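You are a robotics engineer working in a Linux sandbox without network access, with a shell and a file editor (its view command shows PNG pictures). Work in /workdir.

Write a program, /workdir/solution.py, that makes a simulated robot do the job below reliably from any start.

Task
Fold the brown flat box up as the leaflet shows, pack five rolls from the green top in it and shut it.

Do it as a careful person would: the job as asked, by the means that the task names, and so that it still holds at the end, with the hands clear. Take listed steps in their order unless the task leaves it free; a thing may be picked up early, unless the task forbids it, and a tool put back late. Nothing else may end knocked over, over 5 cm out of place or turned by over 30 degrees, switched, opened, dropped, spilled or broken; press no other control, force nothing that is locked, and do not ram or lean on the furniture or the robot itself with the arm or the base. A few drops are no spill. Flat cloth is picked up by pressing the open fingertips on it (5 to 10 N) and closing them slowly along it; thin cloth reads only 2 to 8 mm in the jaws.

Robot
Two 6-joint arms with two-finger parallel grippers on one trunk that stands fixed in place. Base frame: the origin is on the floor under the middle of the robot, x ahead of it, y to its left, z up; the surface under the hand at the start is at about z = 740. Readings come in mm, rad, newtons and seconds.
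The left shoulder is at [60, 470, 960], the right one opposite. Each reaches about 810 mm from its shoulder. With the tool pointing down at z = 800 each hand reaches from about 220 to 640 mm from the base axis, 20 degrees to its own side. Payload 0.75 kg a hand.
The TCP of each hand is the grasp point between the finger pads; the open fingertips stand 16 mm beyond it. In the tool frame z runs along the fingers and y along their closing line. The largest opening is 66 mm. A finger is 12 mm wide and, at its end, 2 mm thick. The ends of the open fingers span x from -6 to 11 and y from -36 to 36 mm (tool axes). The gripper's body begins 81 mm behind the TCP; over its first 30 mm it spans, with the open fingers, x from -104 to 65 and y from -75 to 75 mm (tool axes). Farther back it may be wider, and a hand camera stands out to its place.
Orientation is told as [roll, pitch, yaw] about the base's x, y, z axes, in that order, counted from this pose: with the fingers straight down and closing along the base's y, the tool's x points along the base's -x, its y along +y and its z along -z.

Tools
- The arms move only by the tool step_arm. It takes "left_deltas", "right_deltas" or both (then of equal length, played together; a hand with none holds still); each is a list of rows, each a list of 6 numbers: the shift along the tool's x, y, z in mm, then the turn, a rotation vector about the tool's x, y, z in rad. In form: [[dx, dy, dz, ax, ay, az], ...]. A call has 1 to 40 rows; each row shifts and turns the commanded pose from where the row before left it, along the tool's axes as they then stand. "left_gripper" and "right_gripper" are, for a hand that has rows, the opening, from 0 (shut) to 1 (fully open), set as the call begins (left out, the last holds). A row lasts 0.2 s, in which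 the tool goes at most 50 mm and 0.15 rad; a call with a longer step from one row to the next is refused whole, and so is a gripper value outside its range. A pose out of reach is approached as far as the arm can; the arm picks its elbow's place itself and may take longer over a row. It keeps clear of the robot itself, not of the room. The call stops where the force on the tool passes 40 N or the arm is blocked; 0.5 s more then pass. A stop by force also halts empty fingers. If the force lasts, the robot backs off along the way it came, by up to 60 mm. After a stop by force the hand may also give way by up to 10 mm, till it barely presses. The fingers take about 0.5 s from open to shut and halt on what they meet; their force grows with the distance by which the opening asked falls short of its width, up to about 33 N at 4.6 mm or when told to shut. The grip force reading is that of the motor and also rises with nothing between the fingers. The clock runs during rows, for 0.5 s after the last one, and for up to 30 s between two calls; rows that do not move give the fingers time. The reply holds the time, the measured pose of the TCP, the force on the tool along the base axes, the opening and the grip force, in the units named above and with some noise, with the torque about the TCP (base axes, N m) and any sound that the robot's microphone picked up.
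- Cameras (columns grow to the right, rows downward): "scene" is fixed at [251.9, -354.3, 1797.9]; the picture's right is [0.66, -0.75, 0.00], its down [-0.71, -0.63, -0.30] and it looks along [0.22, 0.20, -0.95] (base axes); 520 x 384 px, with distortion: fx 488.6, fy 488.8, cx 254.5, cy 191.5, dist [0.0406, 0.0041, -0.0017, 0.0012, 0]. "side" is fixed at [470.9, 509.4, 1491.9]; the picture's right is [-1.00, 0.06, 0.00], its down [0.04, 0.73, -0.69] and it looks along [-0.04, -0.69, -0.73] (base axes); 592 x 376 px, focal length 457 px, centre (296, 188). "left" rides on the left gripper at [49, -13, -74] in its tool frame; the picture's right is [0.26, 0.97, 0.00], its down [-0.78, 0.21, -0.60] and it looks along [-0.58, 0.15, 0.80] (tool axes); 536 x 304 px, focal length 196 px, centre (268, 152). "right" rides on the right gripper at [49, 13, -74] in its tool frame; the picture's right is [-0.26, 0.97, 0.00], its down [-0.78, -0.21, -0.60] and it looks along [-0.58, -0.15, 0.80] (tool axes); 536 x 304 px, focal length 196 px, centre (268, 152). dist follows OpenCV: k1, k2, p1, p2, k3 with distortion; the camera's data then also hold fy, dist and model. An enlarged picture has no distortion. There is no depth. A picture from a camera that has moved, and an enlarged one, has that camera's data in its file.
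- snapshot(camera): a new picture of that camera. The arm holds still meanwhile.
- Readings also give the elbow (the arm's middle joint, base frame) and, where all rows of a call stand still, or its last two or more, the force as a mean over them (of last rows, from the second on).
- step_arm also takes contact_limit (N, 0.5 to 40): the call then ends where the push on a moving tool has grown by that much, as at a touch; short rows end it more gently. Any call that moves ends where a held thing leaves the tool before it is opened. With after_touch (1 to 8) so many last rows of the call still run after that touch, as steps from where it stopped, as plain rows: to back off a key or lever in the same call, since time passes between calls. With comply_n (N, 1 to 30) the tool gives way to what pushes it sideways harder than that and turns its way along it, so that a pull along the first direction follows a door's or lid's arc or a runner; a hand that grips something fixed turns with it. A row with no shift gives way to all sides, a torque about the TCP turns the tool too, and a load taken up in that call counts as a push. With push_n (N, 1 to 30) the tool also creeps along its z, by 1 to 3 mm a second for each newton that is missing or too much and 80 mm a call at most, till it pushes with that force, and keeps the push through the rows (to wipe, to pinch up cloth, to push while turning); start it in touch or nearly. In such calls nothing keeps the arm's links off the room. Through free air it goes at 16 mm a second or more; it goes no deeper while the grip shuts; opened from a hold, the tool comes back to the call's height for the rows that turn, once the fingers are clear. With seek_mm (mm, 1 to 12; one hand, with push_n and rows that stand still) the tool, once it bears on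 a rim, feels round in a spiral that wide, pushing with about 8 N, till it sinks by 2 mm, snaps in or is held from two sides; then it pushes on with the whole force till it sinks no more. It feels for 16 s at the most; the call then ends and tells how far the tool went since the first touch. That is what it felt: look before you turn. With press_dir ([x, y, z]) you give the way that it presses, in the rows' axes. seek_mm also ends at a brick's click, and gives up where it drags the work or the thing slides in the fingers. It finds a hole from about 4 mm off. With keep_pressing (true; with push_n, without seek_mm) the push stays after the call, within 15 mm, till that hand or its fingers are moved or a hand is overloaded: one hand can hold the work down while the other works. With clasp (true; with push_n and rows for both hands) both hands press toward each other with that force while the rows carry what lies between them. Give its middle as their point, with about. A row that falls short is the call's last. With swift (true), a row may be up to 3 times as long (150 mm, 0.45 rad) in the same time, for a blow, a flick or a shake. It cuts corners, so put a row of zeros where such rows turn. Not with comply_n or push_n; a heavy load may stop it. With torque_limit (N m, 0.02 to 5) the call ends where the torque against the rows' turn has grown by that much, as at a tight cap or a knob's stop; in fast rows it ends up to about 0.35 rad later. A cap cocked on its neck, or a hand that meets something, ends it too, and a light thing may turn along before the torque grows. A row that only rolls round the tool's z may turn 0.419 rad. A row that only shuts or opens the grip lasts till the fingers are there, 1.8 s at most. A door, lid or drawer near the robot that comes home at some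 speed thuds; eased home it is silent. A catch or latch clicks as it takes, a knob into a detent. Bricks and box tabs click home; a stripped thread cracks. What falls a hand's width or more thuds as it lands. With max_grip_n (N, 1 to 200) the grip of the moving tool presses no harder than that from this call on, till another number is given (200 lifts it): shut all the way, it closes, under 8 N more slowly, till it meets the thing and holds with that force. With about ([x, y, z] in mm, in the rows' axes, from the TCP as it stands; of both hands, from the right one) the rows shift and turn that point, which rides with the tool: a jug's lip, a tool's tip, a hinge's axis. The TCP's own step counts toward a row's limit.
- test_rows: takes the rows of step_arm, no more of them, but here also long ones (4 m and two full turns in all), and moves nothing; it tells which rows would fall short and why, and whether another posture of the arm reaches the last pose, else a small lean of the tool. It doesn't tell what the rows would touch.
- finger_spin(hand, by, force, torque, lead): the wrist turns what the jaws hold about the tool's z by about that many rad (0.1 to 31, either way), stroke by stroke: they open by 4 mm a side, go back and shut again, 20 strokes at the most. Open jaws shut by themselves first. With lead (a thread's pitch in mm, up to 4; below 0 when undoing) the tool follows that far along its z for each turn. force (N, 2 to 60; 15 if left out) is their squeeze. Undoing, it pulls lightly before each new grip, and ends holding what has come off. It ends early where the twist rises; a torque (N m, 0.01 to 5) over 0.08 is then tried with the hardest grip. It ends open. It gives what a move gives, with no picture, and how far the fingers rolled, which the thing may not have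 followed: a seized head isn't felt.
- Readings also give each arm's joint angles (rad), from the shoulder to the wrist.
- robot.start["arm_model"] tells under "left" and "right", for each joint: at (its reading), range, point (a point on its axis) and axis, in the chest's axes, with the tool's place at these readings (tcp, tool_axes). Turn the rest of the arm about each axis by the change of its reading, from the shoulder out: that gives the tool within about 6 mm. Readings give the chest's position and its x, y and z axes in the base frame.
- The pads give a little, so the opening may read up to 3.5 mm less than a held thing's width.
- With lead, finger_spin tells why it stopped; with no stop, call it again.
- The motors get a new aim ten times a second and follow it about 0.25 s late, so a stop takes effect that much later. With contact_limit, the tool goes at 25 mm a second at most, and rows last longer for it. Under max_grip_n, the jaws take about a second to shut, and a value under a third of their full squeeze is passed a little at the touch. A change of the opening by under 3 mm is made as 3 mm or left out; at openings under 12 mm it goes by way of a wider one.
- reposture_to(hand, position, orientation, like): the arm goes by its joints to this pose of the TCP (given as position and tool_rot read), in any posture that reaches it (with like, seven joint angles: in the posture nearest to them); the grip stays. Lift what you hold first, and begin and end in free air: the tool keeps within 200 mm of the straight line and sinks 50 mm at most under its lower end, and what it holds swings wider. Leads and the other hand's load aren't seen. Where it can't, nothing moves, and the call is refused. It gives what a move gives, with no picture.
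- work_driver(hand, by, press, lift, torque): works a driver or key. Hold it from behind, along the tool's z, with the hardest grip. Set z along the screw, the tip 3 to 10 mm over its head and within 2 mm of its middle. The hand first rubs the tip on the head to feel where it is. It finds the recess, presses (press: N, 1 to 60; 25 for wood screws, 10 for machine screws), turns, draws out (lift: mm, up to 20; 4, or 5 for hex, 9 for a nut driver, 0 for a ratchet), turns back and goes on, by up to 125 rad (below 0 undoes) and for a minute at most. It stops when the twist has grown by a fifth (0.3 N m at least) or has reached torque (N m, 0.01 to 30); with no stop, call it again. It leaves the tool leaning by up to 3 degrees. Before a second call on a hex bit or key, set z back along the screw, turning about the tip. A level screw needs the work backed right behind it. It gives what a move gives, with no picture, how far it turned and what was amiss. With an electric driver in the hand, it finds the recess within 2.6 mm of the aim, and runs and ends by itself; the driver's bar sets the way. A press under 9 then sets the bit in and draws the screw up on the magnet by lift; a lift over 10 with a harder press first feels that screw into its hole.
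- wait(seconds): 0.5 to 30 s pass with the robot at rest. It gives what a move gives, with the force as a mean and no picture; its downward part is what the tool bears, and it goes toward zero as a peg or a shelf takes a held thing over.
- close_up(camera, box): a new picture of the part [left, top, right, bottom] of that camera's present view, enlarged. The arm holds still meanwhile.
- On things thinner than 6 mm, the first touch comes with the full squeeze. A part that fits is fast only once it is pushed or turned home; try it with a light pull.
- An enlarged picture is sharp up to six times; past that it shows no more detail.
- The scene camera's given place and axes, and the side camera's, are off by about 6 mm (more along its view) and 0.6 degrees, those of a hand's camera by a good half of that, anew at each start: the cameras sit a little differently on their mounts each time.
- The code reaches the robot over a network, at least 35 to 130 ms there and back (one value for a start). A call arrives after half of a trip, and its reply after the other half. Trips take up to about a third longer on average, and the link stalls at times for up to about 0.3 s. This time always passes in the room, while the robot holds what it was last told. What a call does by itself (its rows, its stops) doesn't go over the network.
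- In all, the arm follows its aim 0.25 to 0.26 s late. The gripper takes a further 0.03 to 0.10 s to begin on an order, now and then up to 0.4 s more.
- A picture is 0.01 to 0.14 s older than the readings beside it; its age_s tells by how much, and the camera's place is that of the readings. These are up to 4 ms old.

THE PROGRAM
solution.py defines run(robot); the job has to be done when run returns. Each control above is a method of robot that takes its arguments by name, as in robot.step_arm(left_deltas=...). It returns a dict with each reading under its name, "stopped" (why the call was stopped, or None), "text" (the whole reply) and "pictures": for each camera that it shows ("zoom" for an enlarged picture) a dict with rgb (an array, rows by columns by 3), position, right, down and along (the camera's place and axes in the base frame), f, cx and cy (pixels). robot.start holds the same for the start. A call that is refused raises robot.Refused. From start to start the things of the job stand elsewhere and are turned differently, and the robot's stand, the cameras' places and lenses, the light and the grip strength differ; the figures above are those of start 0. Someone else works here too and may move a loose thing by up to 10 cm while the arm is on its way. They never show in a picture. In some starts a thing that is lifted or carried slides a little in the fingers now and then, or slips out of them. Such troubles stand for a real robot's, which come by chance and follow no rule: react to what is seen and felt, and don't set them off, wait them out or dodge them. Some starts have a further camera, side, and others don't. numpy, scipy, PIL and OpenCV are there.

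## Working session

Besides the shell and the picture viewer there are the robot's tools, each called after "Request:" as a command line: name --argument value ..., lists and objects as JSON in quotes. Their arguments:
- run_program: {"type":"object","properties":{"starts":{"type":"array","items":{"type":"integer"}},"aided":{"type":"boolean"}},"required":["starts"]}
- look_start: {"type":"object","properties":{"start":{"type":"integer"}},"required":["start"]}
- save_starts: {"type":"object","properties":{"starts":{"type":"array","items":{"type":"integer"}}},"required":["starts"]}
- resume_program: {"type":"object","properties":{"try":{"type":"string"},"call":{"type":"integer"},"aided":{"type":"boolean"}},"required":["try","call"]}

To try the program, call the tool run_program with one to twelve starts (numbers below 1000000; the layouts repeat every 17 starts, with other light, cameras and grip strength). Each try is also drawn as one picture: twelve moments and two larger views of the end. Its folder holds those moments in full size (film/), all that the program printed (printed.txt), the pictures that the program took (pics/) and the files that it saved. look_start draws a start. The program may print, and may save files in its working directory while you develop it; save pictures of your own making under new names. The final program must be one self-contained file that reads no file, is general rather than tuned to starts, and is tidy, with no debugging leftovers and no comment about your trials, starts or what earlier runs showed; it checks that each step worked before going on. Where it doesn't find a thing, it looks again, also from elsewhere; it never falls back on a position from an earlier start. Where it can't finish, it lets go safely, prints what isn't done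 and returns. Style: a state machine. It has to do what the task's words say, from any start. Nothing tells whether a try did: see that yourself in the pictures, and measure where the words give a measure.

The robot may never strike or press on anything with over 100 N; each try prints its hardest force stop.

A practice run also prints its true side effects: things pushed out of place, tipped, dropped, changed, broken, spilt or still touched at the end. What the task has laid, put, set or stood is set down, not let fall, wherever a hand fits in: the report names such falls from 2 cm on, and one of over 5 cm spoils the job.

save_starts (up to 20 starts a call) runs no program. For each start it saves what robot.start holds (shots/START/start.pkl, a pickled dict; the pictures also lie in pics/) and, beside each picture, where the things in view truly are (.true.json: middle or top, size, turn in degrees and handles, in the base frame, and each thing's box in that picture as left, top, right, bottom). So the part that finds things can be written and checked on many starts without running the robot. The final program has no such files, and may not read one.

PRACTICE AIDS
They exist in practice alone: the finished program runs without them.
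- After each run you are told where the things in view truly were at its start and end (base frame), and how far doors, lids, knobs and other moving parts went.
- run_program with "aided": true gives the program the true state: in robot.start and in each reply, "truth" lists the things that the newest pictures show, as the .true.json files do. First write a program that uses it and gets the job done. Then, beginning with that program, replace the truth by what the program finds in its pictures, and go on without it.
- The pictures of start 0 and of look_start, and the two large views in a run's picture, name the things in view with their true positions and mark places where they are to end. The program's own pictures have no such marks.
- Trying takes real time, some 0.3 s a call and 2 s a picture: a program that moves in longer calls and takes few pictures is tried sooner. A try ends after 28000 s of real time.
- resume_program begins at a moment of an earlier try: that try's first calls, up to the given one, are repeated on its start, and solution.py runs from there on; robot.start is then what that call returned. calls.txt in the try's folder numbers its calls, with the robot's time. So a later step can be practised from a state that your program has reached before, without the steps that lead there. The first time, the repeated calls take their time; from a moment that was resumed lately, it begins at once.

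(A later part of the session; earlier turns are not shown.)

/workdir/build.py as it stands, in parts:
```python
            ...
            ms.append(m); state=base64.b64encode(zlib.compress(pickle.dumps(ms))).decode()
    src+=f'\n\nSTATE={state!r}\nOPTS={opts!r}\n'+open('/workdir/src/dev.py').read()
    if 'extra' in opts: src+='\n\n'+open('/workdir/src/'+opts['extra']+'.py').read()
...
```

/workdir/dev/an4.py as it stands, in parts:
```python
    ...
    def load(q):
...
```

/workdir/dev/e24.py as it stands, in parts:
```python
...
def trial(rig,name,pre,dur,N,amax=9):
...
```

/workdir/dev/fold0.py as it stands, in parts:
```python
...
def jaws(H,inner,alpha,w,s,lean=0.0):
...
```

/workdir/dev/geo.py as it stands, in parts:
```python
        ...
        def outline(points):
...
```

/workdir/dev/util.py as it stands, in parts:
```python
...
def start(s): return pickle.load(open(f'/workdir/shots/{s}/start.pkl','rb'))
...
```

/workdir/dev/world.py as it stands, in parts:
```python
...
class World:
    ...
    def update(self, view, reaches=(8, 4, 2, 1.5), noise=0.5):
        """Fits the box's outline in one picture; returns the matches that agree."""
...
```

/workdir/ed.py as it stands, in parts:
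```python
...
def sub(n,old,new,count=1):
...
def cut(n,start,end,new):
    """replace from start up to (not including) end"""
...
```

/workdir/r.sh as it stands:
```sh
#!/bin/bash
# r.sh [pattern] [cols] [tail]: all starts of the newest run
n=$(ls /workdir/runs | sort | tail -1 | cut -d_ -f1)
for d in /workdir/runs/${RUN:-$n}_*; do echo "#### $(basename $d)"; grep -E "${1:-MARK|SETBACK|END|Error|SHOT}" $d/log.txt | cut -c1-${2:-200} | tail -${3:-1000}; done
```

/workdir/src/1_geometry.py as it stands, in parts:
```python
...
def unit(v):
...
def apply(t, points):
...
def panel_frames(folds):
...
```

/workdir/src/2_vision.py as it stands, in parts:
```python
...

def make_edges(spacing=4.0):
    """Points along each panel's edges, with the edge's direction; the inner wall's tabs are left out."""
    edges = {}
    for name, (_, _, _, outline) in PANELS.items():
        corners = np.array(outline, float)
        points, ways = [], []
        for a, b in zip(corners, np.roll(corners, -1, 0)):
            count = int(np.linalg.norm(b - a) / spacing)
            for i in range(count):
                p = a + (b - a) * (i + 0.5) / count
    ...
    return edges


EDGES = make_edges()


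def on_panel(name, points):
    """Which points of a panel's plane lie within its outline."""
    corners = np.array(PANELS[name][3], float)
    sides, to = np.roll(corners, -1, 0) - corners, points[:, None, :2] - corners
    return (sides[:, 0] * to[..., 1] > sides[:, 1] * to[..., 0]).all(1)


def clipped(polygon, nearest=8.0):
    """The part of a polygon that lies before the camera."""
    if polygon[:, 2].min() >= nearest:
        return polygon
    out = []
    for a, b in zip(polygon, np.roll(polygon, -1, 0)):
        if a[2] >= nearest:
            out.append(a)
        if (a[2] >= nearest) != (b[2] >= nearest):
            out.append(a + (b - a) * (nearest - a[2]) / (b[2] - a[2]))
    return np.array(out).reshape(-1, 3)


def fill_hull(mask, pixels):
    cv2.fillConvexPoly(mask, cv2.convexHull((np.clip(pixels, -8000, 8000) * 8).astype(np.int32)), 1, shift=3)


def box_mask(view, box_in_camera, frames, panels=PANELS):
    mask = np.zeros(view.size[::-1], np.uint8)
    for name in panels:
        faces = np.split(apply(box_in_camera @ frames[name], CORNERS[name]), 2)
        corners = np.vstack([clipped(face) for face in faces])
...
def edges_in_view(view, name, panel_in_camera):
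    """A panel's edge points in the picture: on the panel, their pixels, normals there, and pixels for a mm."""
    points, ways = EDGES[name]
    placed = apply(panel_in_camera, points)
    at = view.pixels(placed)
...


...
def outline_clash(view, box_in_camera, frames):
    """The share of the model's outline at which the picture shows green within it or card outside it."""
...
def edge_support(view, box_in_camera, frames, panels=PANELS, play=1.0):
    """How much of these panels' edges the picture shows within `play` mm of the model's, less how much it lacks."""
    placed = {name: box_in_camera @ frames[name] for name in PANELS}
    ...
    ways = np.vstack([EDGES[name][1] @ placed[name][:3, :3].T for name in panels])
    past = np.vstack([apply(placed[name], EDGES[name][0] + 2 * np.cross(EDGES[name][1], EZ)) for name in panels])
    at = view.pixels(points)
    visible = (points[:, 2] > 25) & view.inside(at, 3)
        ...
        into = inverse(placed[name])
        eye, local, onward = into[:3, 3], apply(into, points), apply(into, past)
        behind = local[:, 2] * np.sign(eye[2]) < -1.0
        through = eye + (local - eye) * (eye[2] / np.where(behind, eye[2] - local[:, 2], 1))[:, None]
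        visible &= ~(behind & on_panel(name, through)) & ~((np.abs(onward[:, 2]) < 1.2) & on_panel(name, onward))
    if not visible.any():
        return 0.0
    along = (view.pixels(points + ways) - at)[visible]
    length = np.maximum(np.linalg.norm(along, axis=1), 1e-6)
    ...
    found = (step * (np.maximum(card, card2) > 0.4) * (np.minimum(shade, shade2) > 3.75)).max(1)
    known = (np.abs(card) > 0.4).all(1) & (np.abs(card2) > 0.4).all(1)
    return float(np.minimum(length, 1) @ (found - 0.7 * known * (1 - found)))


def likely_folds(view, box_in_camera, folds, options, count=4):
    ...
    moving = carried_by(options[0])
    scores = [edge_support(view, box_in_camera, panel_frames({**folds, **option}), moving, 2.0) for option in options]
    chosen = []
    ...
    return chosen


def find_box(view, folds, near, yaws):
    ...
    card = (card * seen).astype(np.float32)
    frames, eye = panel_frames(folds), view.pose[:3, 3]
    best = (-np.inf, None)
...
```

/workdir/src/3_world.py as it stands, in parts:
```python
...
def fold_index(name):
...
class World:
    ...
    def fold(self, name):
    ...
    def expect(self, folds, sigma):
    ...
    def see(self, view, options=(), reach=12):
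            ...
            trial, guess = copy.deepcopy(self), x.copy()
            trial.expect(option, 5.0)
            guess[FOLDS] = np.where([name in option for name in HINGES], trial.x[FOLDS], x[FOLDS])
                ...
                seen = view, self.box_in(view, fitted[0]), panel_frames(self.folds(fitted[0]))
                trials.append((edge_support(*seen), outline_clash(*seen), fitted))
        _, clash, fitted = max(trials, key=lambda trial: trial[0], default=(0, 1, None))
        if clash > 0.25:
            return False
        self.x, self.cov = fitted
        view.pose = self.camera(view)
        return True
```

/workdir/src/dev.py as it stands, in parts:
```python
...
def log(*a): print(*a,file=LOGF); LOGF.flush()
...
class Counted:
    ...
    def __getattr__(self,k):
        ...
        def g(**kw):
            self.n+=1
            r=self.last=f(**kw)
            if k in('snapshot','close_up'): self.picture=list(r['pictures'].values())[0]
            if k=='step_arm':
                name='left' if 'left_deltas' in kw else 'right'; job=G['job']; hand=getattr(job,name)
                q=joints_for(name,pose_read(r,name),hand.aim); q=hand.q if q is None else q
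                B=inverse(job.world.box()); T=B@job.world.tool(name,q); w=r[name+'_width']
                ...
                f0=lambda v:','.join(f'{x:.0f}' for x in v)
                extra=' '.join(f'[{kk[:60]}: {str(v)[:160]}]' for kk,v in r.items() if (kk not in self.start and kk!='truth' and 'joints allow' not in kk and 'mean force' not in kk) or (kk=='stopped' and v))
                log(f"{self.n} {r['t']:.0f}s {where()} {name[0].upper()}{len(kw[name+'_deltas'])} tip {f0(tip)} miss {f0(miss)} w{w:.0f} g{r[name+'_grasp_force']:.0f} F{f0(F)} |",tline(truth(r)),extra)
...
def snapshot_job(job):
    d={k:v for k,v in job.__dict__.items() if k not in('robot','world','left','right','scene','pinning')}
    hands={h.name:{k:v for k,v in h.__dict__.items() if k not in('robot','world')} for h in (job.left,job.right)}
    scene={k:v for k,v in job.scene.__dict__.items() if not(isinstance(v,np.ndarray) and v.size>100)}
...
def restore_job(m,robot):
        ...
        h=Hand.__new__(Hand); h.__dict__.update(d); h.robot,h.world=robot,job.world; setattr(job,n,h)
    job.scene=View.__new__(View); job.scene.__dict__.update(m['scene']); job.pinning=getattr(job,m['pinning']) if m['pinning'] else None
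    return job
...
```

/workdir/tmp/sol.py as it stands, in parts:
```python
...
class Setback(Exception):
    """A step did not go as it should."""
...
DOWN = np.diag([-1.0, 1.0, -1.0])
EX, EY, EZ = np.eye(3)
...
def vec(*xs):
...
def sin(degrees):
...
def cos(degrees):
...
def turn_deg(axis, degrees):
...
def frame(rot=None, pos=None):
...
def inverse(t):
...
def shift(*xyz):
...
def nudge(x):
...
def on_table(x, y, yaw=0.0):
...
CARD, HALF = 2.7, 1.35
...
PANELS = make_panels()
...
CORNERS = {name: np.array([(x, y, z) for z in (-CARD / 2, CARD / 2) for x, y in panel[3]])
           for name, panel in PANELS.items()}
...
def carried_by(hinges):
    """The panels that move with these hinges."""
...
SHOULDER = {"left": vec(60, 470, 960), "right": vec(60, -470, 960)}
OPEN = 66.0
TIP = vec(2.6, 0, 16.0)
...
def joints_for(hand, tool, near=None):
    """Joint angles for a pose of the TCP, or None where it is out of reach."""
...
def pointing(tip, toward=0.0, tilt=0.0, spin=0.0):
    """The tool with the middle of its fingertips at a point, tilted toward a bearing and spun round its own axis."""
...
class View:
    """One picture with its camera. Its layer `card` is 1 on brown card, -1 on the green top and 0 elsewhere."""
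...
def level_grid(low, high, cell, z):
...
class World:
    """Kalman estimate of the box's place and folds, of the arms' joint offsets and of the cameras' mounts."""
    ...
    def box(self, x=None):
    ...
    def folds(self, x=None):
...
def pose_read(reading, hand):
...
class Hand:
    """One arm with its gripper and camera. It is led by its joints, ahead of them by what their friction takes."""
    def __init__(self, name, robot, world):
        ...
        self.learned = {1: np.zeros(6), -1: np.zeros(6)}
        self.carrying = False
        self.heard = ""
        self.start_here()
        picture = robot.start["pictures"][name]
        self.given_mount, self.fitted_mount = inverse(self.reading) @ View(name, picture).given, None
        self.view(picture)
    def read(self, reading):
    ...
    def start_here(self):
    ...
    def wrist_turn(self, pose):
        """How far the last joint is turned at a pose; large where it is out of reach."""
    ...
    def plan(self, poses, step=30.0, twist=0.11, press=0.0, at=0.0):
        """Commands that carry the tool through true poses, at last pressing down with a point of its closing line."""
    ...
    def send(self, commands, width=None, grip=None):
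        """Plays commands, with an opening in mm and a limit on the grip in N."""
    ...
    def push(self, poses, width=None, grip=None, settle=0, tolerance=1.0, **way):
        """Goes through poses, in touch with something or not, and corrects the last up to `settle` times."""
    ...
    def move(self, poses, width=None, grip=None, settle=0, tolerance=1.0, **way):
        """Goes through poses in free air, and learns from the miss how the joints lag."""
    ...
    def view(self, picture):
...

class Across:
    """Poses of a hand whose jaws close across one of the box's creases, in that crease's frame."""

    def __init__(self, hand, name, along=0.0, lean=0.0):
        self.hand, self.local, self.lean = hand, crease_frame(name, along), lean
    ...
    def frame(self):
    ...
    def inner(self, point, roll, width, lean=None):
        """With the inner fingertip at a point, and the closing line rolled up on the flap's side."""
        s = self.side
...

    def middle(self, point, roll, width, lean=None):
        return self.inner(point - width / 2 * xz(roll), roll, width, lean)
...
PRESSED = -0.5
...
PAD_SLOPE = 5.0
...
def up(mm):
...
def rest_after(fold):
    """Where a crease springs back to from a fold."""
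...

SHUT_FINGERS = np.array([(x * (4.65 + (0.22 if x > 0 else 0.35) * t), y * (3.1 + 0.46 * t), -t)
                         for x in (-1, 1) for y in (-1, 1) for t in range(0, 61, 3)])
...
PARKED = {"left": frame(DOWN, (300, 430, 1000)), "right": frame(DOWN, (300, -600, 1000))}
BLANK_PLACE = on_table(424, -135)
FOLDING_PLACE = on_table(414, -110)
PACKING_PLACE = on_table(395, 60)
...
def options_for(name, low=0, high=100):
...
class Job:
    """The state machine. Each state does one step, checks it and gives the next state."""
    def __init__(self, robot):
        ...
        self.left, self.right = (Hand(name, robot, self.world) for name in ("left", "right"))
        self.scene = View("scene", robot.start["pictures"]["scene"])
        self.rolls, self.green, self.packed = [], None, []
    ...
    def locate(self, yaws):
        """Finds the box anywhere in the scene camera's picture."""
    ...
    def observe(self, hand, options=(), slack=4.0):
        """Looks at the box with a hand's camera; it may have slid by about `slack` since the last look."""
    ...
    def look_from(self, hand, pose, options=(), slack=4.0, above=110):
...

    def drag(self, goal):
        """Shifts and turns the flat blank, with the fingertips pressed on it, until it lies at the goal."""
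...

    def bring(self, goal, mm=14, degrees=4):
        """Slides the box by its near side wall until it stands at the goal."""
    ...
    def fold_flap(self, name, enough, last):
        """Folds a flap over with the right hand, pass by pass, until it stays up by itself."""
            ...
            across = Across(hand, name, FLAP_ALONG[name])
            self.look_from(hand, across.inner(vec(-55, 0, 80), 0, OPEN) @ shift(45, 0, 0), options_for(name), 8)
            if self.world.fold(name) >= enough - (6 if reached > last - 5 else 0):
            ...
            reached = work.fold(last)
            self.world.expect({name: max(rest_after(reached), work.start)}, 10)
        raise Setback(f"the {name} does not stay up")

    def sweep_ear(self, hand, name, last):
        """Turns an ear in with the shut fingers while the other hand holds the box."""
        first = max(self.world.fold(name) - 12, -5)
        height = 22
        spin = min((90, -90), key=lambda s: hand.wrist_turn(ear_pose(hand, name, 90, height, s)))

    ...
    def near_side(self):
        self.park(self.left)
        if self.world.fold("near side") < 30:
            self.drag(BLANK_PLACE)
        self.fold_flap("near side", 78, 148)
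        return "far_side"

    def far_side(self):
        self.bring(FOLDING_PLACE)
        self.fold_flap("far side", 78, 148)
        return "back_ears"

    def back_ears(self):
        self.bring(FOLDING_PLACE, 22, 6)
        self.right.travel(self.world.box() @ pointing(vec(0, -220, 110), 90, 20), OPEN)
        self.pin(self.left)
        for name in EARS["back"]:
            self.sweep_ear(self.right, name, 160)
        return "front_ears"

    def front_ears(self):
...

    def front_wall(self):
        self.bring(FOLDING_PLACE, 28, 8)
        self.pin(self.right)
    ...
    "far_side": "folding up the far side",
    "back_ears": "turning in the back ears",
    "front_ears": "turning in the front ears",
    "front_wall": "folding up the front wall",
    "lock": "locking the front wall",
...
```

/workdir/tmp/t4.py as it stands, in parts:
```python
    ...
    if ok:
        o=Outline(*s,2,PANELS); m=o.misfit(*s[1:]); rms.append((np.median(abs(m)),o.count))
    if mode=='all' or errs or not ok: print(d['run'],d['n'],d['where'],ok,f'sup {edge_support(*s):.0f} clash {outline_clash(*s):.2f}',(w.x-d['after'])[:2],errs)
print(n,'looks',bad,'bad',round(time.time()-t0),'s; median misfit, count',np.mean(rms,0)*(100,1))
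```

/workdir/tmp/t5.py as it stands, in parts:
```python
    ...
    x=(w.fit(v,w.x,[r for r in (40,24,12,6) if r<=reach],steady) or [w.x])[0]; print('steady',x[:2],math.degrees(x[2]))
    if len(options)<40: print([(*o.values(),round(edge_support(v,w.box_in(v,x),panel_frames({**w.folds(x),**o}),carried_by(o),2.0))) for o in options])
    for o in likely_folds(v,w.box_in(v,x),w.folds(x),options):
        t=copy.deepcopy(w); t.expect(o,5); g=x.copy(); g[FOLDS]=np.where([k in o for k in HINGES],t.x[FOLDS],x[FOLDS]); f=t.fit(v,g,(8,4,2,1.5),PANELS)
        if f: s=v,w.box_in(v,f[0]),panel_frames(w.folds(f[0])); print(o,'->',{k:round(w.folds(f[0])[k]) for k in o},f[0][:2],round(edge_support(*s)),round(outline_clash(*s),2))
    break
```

```bash
cd /workdir; python3 - <<'E'
from ed import *
sub(2,'''    """How much of these panels' edges the picture shows within `play` mm of the model's, less how much it lacks."""''','''    """How much of these panels' edges the picture shows within `play` mm of the model's, and how much it lacks."""''')
sub(2,"        return 0.0\n    along","        return np.zeros(2)\n    along")
sub(2,"    return float(np.minimum(length, 1) @ (found - 0.7 * known * (1 - found)))","    return np.array([found, known * (1 - found)]) @ np.minimum(length, 1)")
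sub(2,"    scores = [edge_support(view, box_in_camera, panel_frames({**folds, **option}), moving, 2.0) for option in options]",
"    scores = [edge_support(view, box_in_camera, panel_frames({**folds, **option}), moving, 2.0) @ EDGE_WORTH\n              for option in options]")
sub(2,"EDGES = make_edges()\n","EDGES = make_edges()\nEDGE_WORTH = vec(1, -0.7)\n")
sub(3,"trial.expect(option, 5.0)","trial.expect(option, 20.0)")
cut(3,"                trials.append((edge_support","        view.pose",'''                trials.append((edge_support(*seen), outline_clash(*seen), fitted))
        if not trials:
            return False
        (shown, lacking), clash, fitted = max(trials, key=lambda trial: trial[0] @ EDGE_WORTH)
        if clash > 0.25 or lacking > 0.7 * shown:
            return False
        self.x, self.cov = fitted
        for name in options[0] if options else ():
            if self.cov[fold_index(name), fold_index(name)] > 9:
                self.expect({name: self.fold(name)}, 3.0)
''')
E
./build.py; sed -i "s/sup {edge_support(\*s):.0f}/sup {edge_support(*s).round()}/; s/rms.append((np.median(abs(m)),o.count))/e=edge_support(*s); rms.append((np.median(abs(m)),o.count)); rat.append((round(e[1]\/e[0],2),d['run'],d['n'],d['where']))/; s/rms=\[\]/rms=[]; rat=[]/" tmp/t4.py; echo 'print(*sorted(rat)[-5:],np.median([r[0] for r in rat])*100,sep="\n")' >> tmp/t4.py; sed -i 's/carried_by(o),2.0)))/carried_by(o),2.0)@EDGE_WORTH))/; s/t.expect(o,5)/t.expect(o,20)/; s/round(edge_support(\*s))/edge_support(*s).round()/' tmp/t5.py; python3 tmp/t4.py '06[345]*'
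```

```text
065_start1 159 fold_flap:1264 True sup [121.  11.] clash 0.12 [1.4 0.8] {'near side': (-11, 36)}
065_start1 302 bring:1230 True sup [234.  12.] clash 0.05 [-0.1 -0.1] {'near back ear': (0, 18)}
065_start1 323 sweep_ear:1286 False sup [  8. 175.] clash 0.90 [0. 0.] {'near back ear': (86, 18)}
065_start7 73 drag:1212 False sup [23. 79.] clash 0.89 [0. 0.] {}
065_start7 76 drag:1212 False sup [21. 80.] clash 0.88 [0. 0.] {}
065_start7 79 drag:1212 False sup [24. 78.] clash 0.85 [0. 0.] {}
065_start7 82 drag:1212 False sup [24. 76.] clash 0.86 [0. 0.] {}
119 looks 7 bad 20 s; median misfit, count [  5.2 160.1]
(np.float64(0.23), '064_start7', 153, 'fold_flap:1250')
(np.float64(0.23), '065_start1', 258, 'fold_flap:1269')
(np.float64(0.27), '064_start7', 151, 'fold_flap:1245')
(np.float64(0.27), '065_start1', 283, 'bring:1239')
(np.float64(0.54), '065_start1', 161, 'fold_flap:1269')
5.0
```

```bash
cd /workdir; python3 tmp/t5.py 065/1 159; python3 lk.py 065/1:159,161
```

```text
prior [ 461.6 -133.9] [8.1 8.2] truth (486.0, -132.0, 742.0, 4.0, 0) {'near side': (39, 36.5)}
steady [ 482.3 -132.4] 4.115038254892938
[(0, 35), (3, 11), (6, 7), (9, 5), (12, 2), (15, 5), (18, 9), (21, 19), (24, 50), (27, 54), (30, 56), (33, 57), (36, 57), (39, 42), (42, 41), (45, 40), (48, 28), (51, -31), (54, -37), (57, -38), (60, -39), (63, -39), (66, -40), (69, -41), (72, -41), (75, -41), (78, -40), (81, -30), (84, -20), (87, -16), (90, -14), (93, -28), (96, -41), (99, -42)]
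{'near side': 36} -> {'near side': 37} [ 482.5 -132.8] [140.  65.] 0.03
{'near side': 27} -> {'near side': 37} [ 482.5 -132.8] [140.  65.] 0.03
{'near side': 45} -> {'near side': 37} [ 482.4 -132.9] [140.  65.] 0.03
{'near side': 0} -> {'near side': -13} [ 483.4 -132.2] [121.  11.] 0.11
```

View /workdir/tmp/m.png

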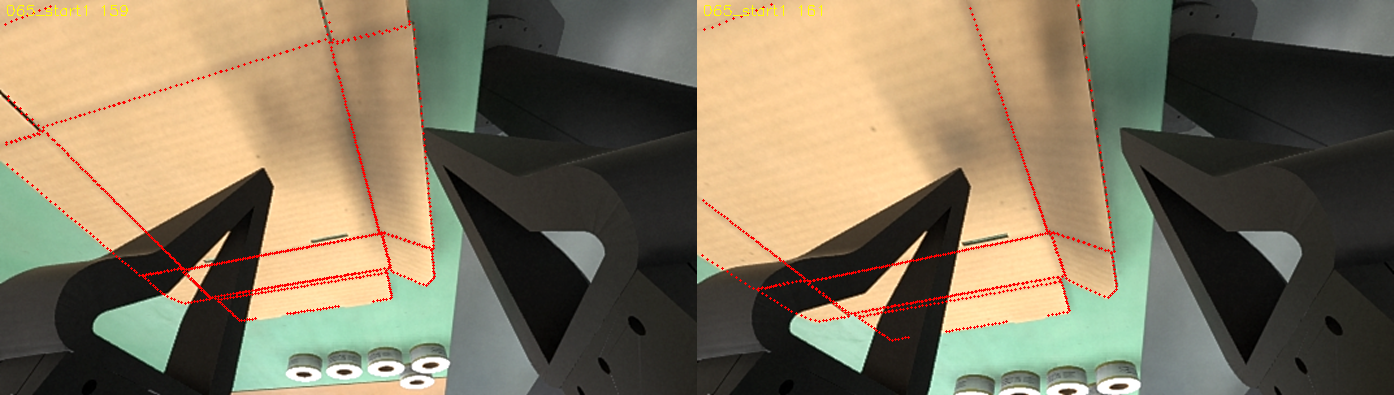

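```bash
cd /workdir; python3 - <<'E'
from ed import *
cut(2,"def make_edges(","def clipped(",'''def on_panel(name, points):
    """Which points of a panel's plane lie within its outline."""
    corners = np.array(PANELS[name][3], float)
    sides, to = np.roll(corners, -1, 0) - corners, points[:, None, :2] - corners
    return (sides[:, 0] * to[..., 1] > sides[:, 1] * to[..., 0]).all(1)


def make_edges(name, spacing=4.0):
    """Points along a panel's edges, the edge's direction there, and whether it is cut rather than creased."""
    corners = np.array(PANELS[name][3], float)
    points, ways = [], []
    for a, b in zip(corners, np.roll(corners, -1, 0)):
        count = int(np.linalg.norm(b - a) / spacing)
        for i in range(count):
            point = a + (b - a) * (i + 0.5) / count
            on_tab = name == "inner" and point[1] > 190 and 38 < abs(point[0]) < 78
            if not on_tab:
                points.append([*point, 0.0])
                ways.append([*unit(b - a), 0.0])
    points, ways = np.array(points), np.array(ways)
    return points, ways, ~np.any([on_panel(other, points + 2 * np.cross(ways, EZ)) for other in PANELS], 0)


EDGES = {name: make_edges(name) for name in PANELS}
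EDGE_WORTH = vec(1, -0.7)


''')
sub(2,"    points, ways = EDGES[name]\n","    points, ways, _ = EDGES[name]\n")
sub(2,"    past = np.vstack([apply(placed[name], EDGES[name][0] + 2 * np.cross(EDGES[name][1], EZ)) for name in panels])\n","    cut = np.concatenate([EDGES[name][2] for name in panels])\n")
sub(2,"eye, local, onward = into[:3, 3], apply(into, points), apply(into, past)","eye, local = into[:3, 3], apply(into, points)")
sub(2," & ~((np.abs(onward[:, 2]) < 1.2) & on_panel(name, onward))","")
sub(2,"known = (np.abs(card) > 0.4).all(1) & (np.abs(card2) > 0.4).all(1)","known = cut[visible] & (np.abs(card) > 0.4).all(1) & (np.abs(card2) > 0.4).all(1)")
sub(3,"lacking > 0.7 * shown","lacking > 0.4 * shown")
E
./build.py;  python3 tmp/t4.py '06[345]*'
```

```text
065_start1 302 bring:1230 True sup [312.   4.] clash 0.05 [-0.1 -0.1] {'near back ear': (0, 18)}
065_start1 323 sweep_ear:1286 False sup [  8. 119.] clash 0.90 [0. 0.] {'near back ear': (86, 18)}
065_start7 73 drag:1212 False sup [81. 79.] clash 0.89 [0. 0.] {}
065_start7 76 drag:1212 False sup [81. 80.] clash 0.88 [0. 0.] {}
065_start7 79 drag:1212 False sup [79. 78.] clash 0.85 [0. 0.] {}
065_start7 82 drag:1212 False sup [83. 76.] clash 0.86 [0. 0.] {}
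119 looks 6 bad 20 s; median misfit, count [  5.1 160.1]
(np.float64(0.14), '064_start7', 5, 'calibrate:1137')
(np.float64(0.14), '065_start7', 5, 'calibrate:1152')
(np.float64(0.16), '064_start7', 3, 'locate:1114')
(np.float64(0.16), '065_start7', 3, 'locate:1129')
(np.float64(0.16), '065_start7', 54, 'locate:1129')
2.0
```

```bash
cd /workdir; python3 - <<'E'
from ed import *
# hands
sub(4,'''        self.carrying = False
        self.heard = ""
''','''        self.carrying, self.heard, self.other = False, "", None
''')
sub(4,'''                    self.start_here()
                    raise Setback(reply["stopped"])
''','''                    self.other.read(reply)
                    self.other.start_here()
                    self.start_here()
                    raise Setback(reply["stopped"])
''')
cut(4,"class Across:","    def __init__(self, hand, name, along",'''def jaws(base, side, point, roll, width, lean=0.0):
    """Jaws that close along a frame's x, with the inner fingertip at a point and the outer one rolled up."""
    rot = turn_deg(-EY, roll) @ turn_deg(EX, lean) @ np.column_stack([side * EY, side * EX, -EZ])
    return base @ frame(rot, point - rot @ (TIP - side * width / 2 * EY))


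class Across:
    """Poses of a hand whose jaws close across one of the box's creases, in that crease's frame."""

''')
cut(4,'''        """With the inner fingertip at a point, and the closing line rolled up on the flap's side."""''',"    def middle(",'''        return jaws(self.frame, self.side, point, roll, width, self.lean if lean is None else lean)

''')
sub(5,"SHUT_FINGERS = np.array(",'''class EarPass:
    """One pass of one hand over an ear: the inner finger pins the base, the outer one draws the ear up to it."""

    def __init__(self, hand, name):
        self.hand, self.name, self.start = hand, name, hand.world.fold(name)
        self.signs = vec(1 if "far" in name else -1, 1 if "front" in name else -1, 1)
        self.last, radius = (116, 31) if self.start < 42 else (141, 43)
        self.pin = self.signs * (106.5, 78.2, HALF) + radius * self.way(self.last)
        self.first = max(filter(self.straddles, range(-120, 90)), default=-50)
        turns = {}
        for self.side in (1, -1):
            turns[self.side] = max(hand.wrist_turn(self.pose(way, 30)) for way in (self.first, self.last - 90))
        self.side = min(turns, key=turns.get)

    def way(self, angle):
        return self.signs * (-sin(angle), cos(angle), 0)

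    def ear(self, fold):
        return panel_frames({**self.hand.world.folds(), self.name: fold})[self.name]

    def straddles(self, way):
        """Whether the outer finger comes down beside the ear when the open jaws point this way."""
        tip = self.pin + 64 * self.way(way) + 49 * EZ
        _, along, inward = apply(inverse(self.ear(self.start)), tip) * self.signs
        return inward < -11 and 5 < along - 78.2 < 45

    def pose(self, way, width, height=PRESSED, roll=5):
        x = self.way(way)
        base = self.hand.world.box() @ frame(np.column_stack([x, np.cross(EZ, x), EZ]), self.pin)
        return jaws(base, self.side, height * EZ, roll, width)

    def over(self, height):
        return self.pose(self.first, 64, height, 3)

    def at(self, fold):
        """The way the jaws point and their opening when the outer finger has the ear at this fold."""
        way = min((fold + self.last) / 2 - 90, self.first + fold - self.start)
        face = level_grid((109.7, 78.2), (157.8, 138), 2, -HALF).reshape(-1, 3) * self.signs
        into = inverse(self.pose(way, 0)) @ self.hand.world.box() @ self.ear(fold)
        x, y, z = apply(into, face[on_panel(self.name, face)]).T
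        back = TIP[2] - z
        on_pad = (back > 0) & (x > -2.1 - 0.35 * back) & (x < 7.2 + 0.22 * back)
        return way, float(np.clip((self.side * y - sin(PAD_SLOPE) * back)[on_pad].max(initial=0), 2, 64))

    def fold(self):
        hand, rest = self.hand, rest_after(self.last - 5)
        hand.move([self.over(60)], settle=1)
        hand.send(hand.plan([self.over(4)], 15, 0.1) + hand.plan([self.over(0)], 3, 0.1)
                  + hand.plan([self.over(PRESSED)], 0.3, 0.1, 13, -self.side * 32))
        inward = np.linspace(self.start, self.last, 5)[1:]
        for fold in [*inward, self.last, *np.linspace(self.last, rest - 4, 4)[1:]]:
            way, width = self.at(fold)
            hand.push([self.pose(way, width)], width, 20, step=4, press=13, at=-self.side * width / 2)
        hand.send(hand.plan([self.pose(way, width, 3)], 2, 0.1) + hand.plan([self.pose(way, width, 75)], 20, 0.1))
        return rest


SHUT_FINGERS = np.array(''')
sub(6,"        self.scene = View(","        self.left.other, self.right.other = self.right, self.left\n        self.scene = View(")
cut(6,"    def drag(self, goal):","    def bring(",'''    def drag_blank(self):
        """Shifts the flat blank, with the fingertips pressed on it, until its near side lies handy."""
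        hand = self.right

        def pose(height, by=0.0):
            return shift(by, 0, 0) @ self.world.box() @ pointing(vec(0, -40, height))

        for _ in range(3):
            nearest = apply(self.world.box(), np.vstack(list(CORNERS.values())))[:, 0].min()
            by = max(266 - apply(self.world.box(), vec(-160, 0, 0))[0], min(200 - nearest, 0))
            if -30 < by < 10:
                return
            self.look_from(hand, pose(70))
            hand.move([pose(10)], step=20)
            hand.send(hand.plan([pose(2)], 4, 0.1) + hand.plan([pose(1)], 0.5, 0.1, 10)
                      + hand.plan([pose(1, by)], 12, 0.05, 10) + hand.plan([pose(5, by)], 2, 0.1)
                      + hand.plan([pose(70, by)], 30, 0.1))
            self.locate(self.world.x[2] + np.radians(np.arange(-20, 21, 4)))

''')
sub(6,'''        if self.world.fold("near side") < 30:
            self.drag(BLANK_PLACE)
''','''        if self.world.fold("near side") < 30:
            self.drag_blank()
''')
sub(6,"BLANK_PLACE = on_table(424, -135)\nFOLDING_PLACE","SIDES_PLACE = on_table(420, -255)\nFOLDING_PLACE")
sub(6,'''across.inner(vec(-55, 0, 80), 0, OPEN) @ shift(45, 0, 0), options_for(name), 8)''','''across.inner(vec(-45, 0, 110), 0, OPEN) @ shift(80, 0, 0), options_for(name), 10)''')
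sub(6,'''            self.world.expect({name: max(rest_after(reached), work.start)}, 10)
''','''            self.world.expect({name: max(rest_after(reached), work.start)}, 10)
            self.world.expect({ear: self.world.fold(ear) for ear in carried_by([name]) - {name}}, 1.5)
''')
sub(6,'''    def sweep_ear(self''','''    def fold_ear(self, name):
        """Draws an ear in with the right hand, pass by pass, until it stays in by itself."""
        hand, side = self.right, PANELS[name][0]
        for _ in range(5):
            work = EarPass(hand, name)
            self.look_from(hand, work.over(95), options_for(name, -3, 99), 6)
            if self.world.fold(name) > 61:
                return
            work = EarPass(hand, name)
            hand.move([work.over(66)], 64)
            self.observe(hand, slack=0.5)
            self.world.expect({name: EarPass(hand, name).fold()}, 8)
            self.world.expect({side: self.world.fold(side) - 2}, 3)
        raise Setback(f"the {name} does not stay in")

    def sweep_ear(self''')
cut(6,"    def far_side(self):","    def front_wall(self):",'''    def far_side(self):
        self.bring(SIDES_PLACE)
        self.fold_flap("far side", 78, 148)
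        return "ears"

    def ears(self):
        for name in ("near front ear", "far front ear", "far back ear", "near back ear"):
            if self.world.fold(name) <= 61:
                self.bring(SIDES_PLACE, 35, 12)
                self.fold_ear(name)
        return "front_wall"

''')
sub(6,'''    "back_ears": "turning in the back ears",
    "front_ears": "turning in the front ears",
''','''    "ears": "turning in the ears",
''')
sub(6,"self.bring(FOLDING_PLACE, 28, 8)","self.bring(FOLDING_PLACE, 20, 6)")
sub(6,"        height = 22\n","        height = 30\n")
p='/workdir/src/dev.py'; s=open(p).read()
s=s.replace("""            r=self.last=f(**kw)
""","""            r=self.last=f(**kw)
            if 'left_ft_force' in r:
                if r['stopped']: log('   stop; forces before',G.get('F'),'after',r['left_ft_force'],r['right_ft_force'])
                G['F']=r['left_ft_force'],r['right_ft_force']
""")
s=s.replace("and 'mean force' not in kk)","and 'mean force' not in kk and 'stops so far' not in kk and 'stopped in' not in kk)").replace("{str(v)[:160]}","{str(v)[:75]}")
open(p,'w').write(s)
E
./build.py dev truth=1 setbacks=1; python3 -m pyflakes tmp/sol.py 2>/dev/null | head
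```

```text
(no output)
```

Request:
run_program --starts '[1,2]' --aided true

```text
start 1: the program ran to its end; ended at 0 s after 1 calls; force stops 0; side effects: none; picture: runs/066_start1/film.png
truly, at the start (base frame, mm): brown flat box middle [531.0, -317.0, 741.0], turned 179.0 degrees; roll middle [351.0, 13.0, 750.0], turned -102.0 degrees; brown flat box inside top [531.0, -319.0, 743.0], turned 179.0 degrees; roll middle [556.0, 134.0, 750.0], turned 54.0 degrees; roll middle [578.0, -17.0, 750.0], turned 122.0 degrees; roll middle [490.0, -44.0, 750.0], turned -22.0 degrees; roll middle [433.0, 121.0, 750.0], turned -58.0 degrees; brown flat box right side middle [398.0, -314.0, 741.0], turned to 0.0 degrees (shut 90.0, open 0.0); brown flat box right front ear middle [401.0, -207.0, 741.0], turned to -0.0 degrees (shut 90.0, open 0.0); brown flat box front wall middle [534.0, -209.0, 741.0], turned to -0.0 degrees (shut 90.0, open 0.0); brown flat box right back ear middle [396.0, -422.0, 741.0], turned to 0.0 degrees (shut 90.0, open 0.0); brown flat box back wall middle [529.0, -425.0, 741.0], turned to -0.0 degrees (shut 90.0, open 0.0); brown flat box wall top middle [534.0, -179.0, 741.0], turned to -0.0 degrees (shut 90.0, open 0.0); brown flat box inner wall middle [535.0, -150.0, 741.0], turned to -0.0 degrees (shut 90.0, open 0.0); brown flat box left side middle [665.0, -320.0, 741.0], turned to 0.0 degrees (shut 90.0, open 0.0); brown flat box left front ear middle [667.0, -212.0, 741.0], turned to -0.0 degrees (shut 90.0, open 0.0)
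truly, at the end (base frame, mm): brown flat box middle [531.0, -317.0, 741.0], turned 179.0 degrees; roll middle [351.0, 13.0, 750.0], turned -102.0 degrees; brown flat box inside top [531.0, -319.0, 743.0], turned 179.0 degrees; roll middle [556.0, 134.0, 750.0], turned 54.0 degrees; roll middle [578.0, -17.0, 750.0], turned 122.0 degrees; roll middle [490.0, -44.0, 750.0], turned -22.0 degrees; roll middle [433.0, 121.0, 750.0], turned -58.0 degrees; brown flat box right side middle [398.0, -314.0, 741.0], turned to 0.0 degrees (shut 90.0, open 0.0); brown flat box right front ear middle [401.0, -207.0, 741.0], turned to -0.0 degrees (shut 90.0, open 0.0); brown flat box front wall middle [534.0, -209.0, 741.0], turned to -0.0 degrees (shut 90.0, open 0.0); brown flat box right back ear middle [396.0, -422.0, 741.0], turned to 0.0 degrees (shut 90.0, open 0.0); brown flat box back wall middle [529.0, -425.0, 741.0], turned to -0.0 degrees (shut 90.0, open 0.0); brown flat box wall top middle [534.0, -179.0, 741.0], turned to -0.0 degrees (shut 90.0, open 0.0); brown flat box inner wall middle [535.0, -150.0, 741.0], turned to -0.0 degrees (shut 90.0, open 0.0); brown flat box left side middle [665.0, -320.0, 741.0], turned to 0.0 degrees (shut 90.0, open 0.0); brown flat box left front ear middle [667.0, -212.0, 741.0], turned to -0.0 degrees (shut 90.0, open 0.0)
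truly, parts that move: brown flat box right side turns from 90 (shut) to 0 (open) degrees: 0 at the start, 0 to 0 on the way, 0 at the end; brown flat box right front ear turns from 90 (shut) to 0 (open) degrees: -0 at the start, -0 to -0 on the way, -0 at the end; brown flat box front wall turns from 90 (shut) to 0 (open) degrees: -0 at the start, -0 to -0 on the way, -0 at the end; brown flat box right back ear turns from 90 (shut) to 0 (open) degrees: 0 at the start, 0 to 0 on the way, 0 at the end; brown flat box back wall turns from 90 (shut) to 0 (open) degrees: -0 at the start, -0 to -0 on the way, -0 at the end; brown flat box wall top turns from 90 (shut) to 0 (open) degrees: -0 at the start, -0 to -0 on the way, -0 at the end; brown flat box inner wall turns from 90 (shut) to 0 (open) degrees: -0 at the start, -0 to -0 on the way, -0 at the end; brown flat box left side turns from 90 (shut) to 0 (open) degrees: 0 at the start, 0 to 0 on the way, 0 at the end

start 2: the program ran to its end; ended at 0 s after 1 calls; force stops 0; side effects: none; picture: runs/066_start2/film.png
truly, at the start (base frame, mm): brown flat box middle [435.0, -249.0, 741.0], turned 179.0 degrees; roll middle [347.0, 76.0, 750.0], turned -33.0 degrees; brown flat box inside top [435.0, -250.0, 743.0], turned 179.0 degrees; roll middle [310.0, -24.0, 750.0], turned -65.0 degrees; roll middle [440.0, -20.0, 750.0], turned 10.0 degrees; roll middle [447.0, 82.0, 750.0], turned 29.0 degrees; roll middle [556.0, 22.0, 750.0], turned 82.0 degrees; brown flat box right side middle [302.0, -246.0, 741.0], turned to 0.0 degrees (shut 90.0, open 0.0); brown flat box front wall middle [437.0, -140.0, 741.0], turned to -0.0 degrees (shut 90.0, open 0.0); brown flat box back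 wall middle [433.0, -357.0, 741.0], turned to -0.0 degrees (shut 90.0, open 0.0); brown flat box right front ear middle [304.0, -139.0, 741.0], turned to -0.0 degrees (shut 90.0, open 0.0); brown flat box wall top middle [438.0, -111.0, 741.0], turned to -0.0 degrees (shut 90.0, open 0.0); brown flat box right back ear middle [300.0, -354.0, 741.0], turned to 0.0 degrees (shut 90.0, open 0.0); brown flat box inner wall middle [438.0, -81.0, 741.0], turned to -0.0 degrees (shut 90.0, open 0.0); brown flat box left side middle [568.0, -251.0, 741.0], turned to 0.0 degrees (shut 90.0, open 0.0); brown flat box left front ear middle [570.0, -144.0, 741.0], turned to -0.0 degrees (shut 90.0, open 0.0)
truly, at the end (base frame, mm): brown flat box middle [435.0, -249.0, 741.0], turned 179.0 degrees; roll middle [347.0, 76.0, 750.0], turned -33.0 degrees; brown flat box inside top [435.0, -250.0, 743.0], turned 179.0 degrees; roll middle [310.0, -24.0, 750.0], turned -65.0 degrees; roll middle [440.0, -20.0, 750.0], turned 10.0 degrees; roll middle [447.0, 82.0, 750.0], turned 29.0 degrees; roll middle [556.0, 22.0, 750.0], turned 82.0 degrees; brown flat box right side middle [302.0, -246.0, 741.0], turned to 0.0 degrees (shut 90.0, open 0.0); brown flat box front wall middle [437.0, -140.0, 741.0], turned to -0.0 degrees (shut 90.0, open 0.0); brown flat box back wall middle [433.0, -357.0, 741.0], turned to -0.0 degrees (shut 90.0, open 0.0); brown flat box right front ear middle [304.0, -139.0, 741.0], turned to -0.0 degrees (shut 90.0, open 0.0); brown flat box wall top middle [438.0, -111.0, 741.0], turned to -0.0 degrees (shut 90.0, open 0.0); brown flat box right back ear middle [300.0, -354.0, 741.0], turned to 0.0 degrees (shut 90.0, open 0.0); brown flat box inner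 wall middle [438.0, -81.0, 741.0], turned to -0.0 degrees (shut 90.0, open 0.0); brown flat box left side middle [568.0, -251.0, 741.0], turned to 0.0 degrees (shut 90.0, open 0.0); brown flat box left front ear middle [570.0, -144.0, 741.0], turned to -0.0 degrees (shut 90.0, open 0.0)
truly, parts that move: brown flat box right side turns from 90 (shut) to 0 (open) degrees: 0 at the start, 0 to 0 on the way, 0 at the end; brown flat box front wall turns from 90 (shut) to 0 (open) degrees: -0 at the start, -0 to -0 on the way, -0 at the end; brown flat box back wall turns from 90 (shut) to 0 (open) degrees: -0 at the start, -0 to -0 on the way, -0 at the end; brown flat box right front ear turns from 90 (shut) to 0 (open) degrees: -0 at the start, -0 to -0 on the way, -0 at the end; brown flat box wall top turns from 90 (shut) to 0 (open) degrees: -0 at the start, -0 to -0 on the way, -0 at the end; brown flat box right back ear turns from 90 (shut) to 0 (open) degrees: 0 at the start, 0 to 0 on the way, 0 at the end; brown flat box inner wall turns from 90 (shut) to 0 (open) degrees: -0 at the start, -0 to -0 on the way, -0 at the end; brown flat box left side turns from 90 (shut) to 0 (open) degrees: 0 at the start, 0 to 0 on the way, 0 at the end
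```

```bash
cd /workdir; ./r.sh "MARK|SETBACK|END|Error|SHOT|truth used|stop;" 220
```

```text
#### 066_start1
RecursionError: maximum recursion depth exceeded
SHOT end  box 531 -317 -1 [[351.0, 13.0, 750.0, 0.0], [556.0, 134.0, 750.0, 0.0], [578.0, -17.0, 750.0, 0.0], [490.0, -44.0, 750.0, 0.0], [433.0, 121.0, 750.0, 0.0]]
END real 1 offsets [0. 0. 0. 0. 0. 0.] [0. 0. 0. 0. 0. 0.]
#### 066_start2
RecursionError: maximum recursion depth exceeded
SHOT end  box 435 -249 -1 [[347.0, 76.0, 750.0, 0.0], [310.0, -24.0, 750.0, 0.0], [440.0, -20.0, 750.0, 0.0], [447.0, 82.0, 750.0, 0.0], [556.0, 22.0, 750.0, 0.0]]
END real 1 offsets [0. 0. 0. 0. 0. 0.] [0. 0. 0. 0. 0. 0.]
```

```bash
cd /workdir; sed -i "s/if k not in('robot','world')} for h/if k not in('robot','world','other')} for h/; s/    job.scene=View.__new__(View);/    job.left.other,job.right.other=job.right,job.left\n    job.scene=View.__new__(View);/" src/dev.py
cat > mock.py <<'E'
"""kinematic dry run: python3 mock.py START... ; catches exceptions, joint limits, near hands"""
import sys,pickle,json,glob,traceback
sys.path.insert(0,'/workdir/tmp')
import sol
from sol import *
LIM=np.array([[-3.05,3.05],[-1.81,1.2217],[0.035,3.1],[-3.05,3.05],[-1.83,2.19],[-3.05,3.05]])
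def site():
    f=sys._getframe(2)
    while f.f_code.co_name in ('send','push','move','settle','set_width','travel','look_from','observe','step_arm','note','park'): f=f.f_back
    return f'{f.f_code.co_name}:{f.f_lineno}'
def seg(a,b,c,d):
    t=np.linspace(0,1,9)[:,None]; return np.linalg.norm((a+(b-a)*t)[:,None]-(c+(d-c)*t)[None],axis=2).min()
class Fake:
    class Refused(Exception): pass
    def __init__(s,k):
        s.start=pickle.load(open(f'/workdir/shots/{k}/start.pkl','rb')); s.r={k:v for k,v in s.start.items() if k!='pictures'}; s.r['stopped']=None
        s.T={h:pose_read(s.start,h) for h in SHOULDER}; s.q={h:joints_for(h,s.T[h]) for h in SHOULDER}; s.n=0; s.notes={}
    def note(s,what,v): k=(site(),what); s.notes[k]=max(s.notes.get(k,-1e9),round(float(v),2))
    def step_arm(s,**kw):
        s.n+=1; h='left' if 'left_deltas' in kw else 'right'; o='left' if h=='right' else 'right'
        for row in kw[h+'_deltas']:
            assert np.linalg.norm(row[:3])<=50 and np.linalg.norm(row[3:])<=0.15,row
            s.T[h]=T=s.T[h]@nudge(np.array(row)); q=joints_for(h,T,s.q[h])
            if q is None: s.note('unreachable',1); continue
            if np.abs(q-s.q[h]).max()>0.5: s.note('joint jump',np.abs(q-s.q[h]).max())
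            s.q[h]=q
            for j in range(6):
                over=max(LIM[j,0]-q[j],q[j]-LIM[j,1])
                if over>-0.005: s.note(f'joint{j+1} over',over)
            if T[0,3]<255 and T[2,3]<900: s.note('x<255 by',255-T[0,3])
            d=seg(*(apply(s.T[a],vec(0,0,z)) for a in (h,o) for z in (-90,-260)))
            if d<175: s.note('bodies nearer than 175 by',175-d)
        w=s.r[h+'_width']
        if h+'_gripper' in kw:
            w=kw[h+'_gripper']*66; f=site().split(':')[0]
            if w<1 and 'roll' in f and 'lip' not in f: w=52
            if w<1 and f in('hold_front','click_tabs'): w=8
            if w<1 and f in('bring','hold_side'): w=2
        T=s.T[h]; s.r.update({h+'_position':list(T[:3,3]),h+'_tool_rot':list(Rotation.from_matrix(T[:3,:3]@DOWN).as_euler('xyz')),h+'_joint angles':np.insert(s.q[h],2,0),h+'_width':w,'heard':'click' if site().startswith('click') else ''})
        return dict(s.r)
    def snapshot(s,camera): s.n+=1; return s.start
    def close_up(s,camera,box): s.n+=1; return {'pictures':{'zoom':s.start['pictures'][camera]}}
def dry(k):
    th=[t for f in glob.glob(f'/workdir/shots/{k}/pics/*.true.json') for t in json.load(open(f))['things']]
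    b=[t for t in th if t['name']=='brown flat box'][0]; rolls=[np.array(r) for r in {tuple(t['centre'][:2]) for t in th if t['name']=='roll'}]
    R=Fake(k); job=Job(R); World.see=lambda *a,**k:True; Hand.view=lambda s,p:job.scene; Hand.look=lambda s:job.scene
    Hand.friction_lag=lambda s,q,way:np.zeros(6)
    def fb(view,folds,near,yaws):
        if not job.world.x[:2].any(): return vec(*b['centre'][:2],math.radians((b['yaw']+360)%360-180)),1
        f=sys._getframe(2).f_locals
        return job.world.x[:3]+(f.get('by',0),0,0),1
    sol.find_box=fb; sol.find_rolls=lambda *a,**k:[r.copy() for r in (job.rolls or rolls)]
    exec(open('/workdir/mock_extra.py').read(),globals(),locals())
    state='survey'
    try:
        while state!='done': state=getattr(job,state)()
    except Exception: print(k,state,traceback.format_exc()[-500:])
    return R
if __name__=='__main__':
    allnotes={}
    for k in sys.argv[1:]:
        R=dry(int(k)); print(k,'calls',R.n,end='; ')
        for key,v in R.notes.items(): allnotes.setdefault(key,[]).append((k,v))
    print()
    for key,v in allnotes.items(): print(*key,max(x[1] for x in v),'in',','.join(x[0] for x in v))
E
touch mock_extra.py; ./build.py; python3 mock.py 1 2 7
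```

```text
1 calls 579; 2 calls 564; 7 calls 548; 
fold:1043 joint jump 0.81 in 1,2,7
sweep_ear:1416 bodies nearer than 175 by 16.39 in 1,2,7
sweep_ear:1417 bodies nearer than 175 by 18.54 in 1,2,7
sweep_ear:1419 bodies nearer than 175 by 16.39 in 1,2,7
```

```bash
cd /workdir; ./build.py dev truth=1 setbacks=1
```

```text
(no output)
```

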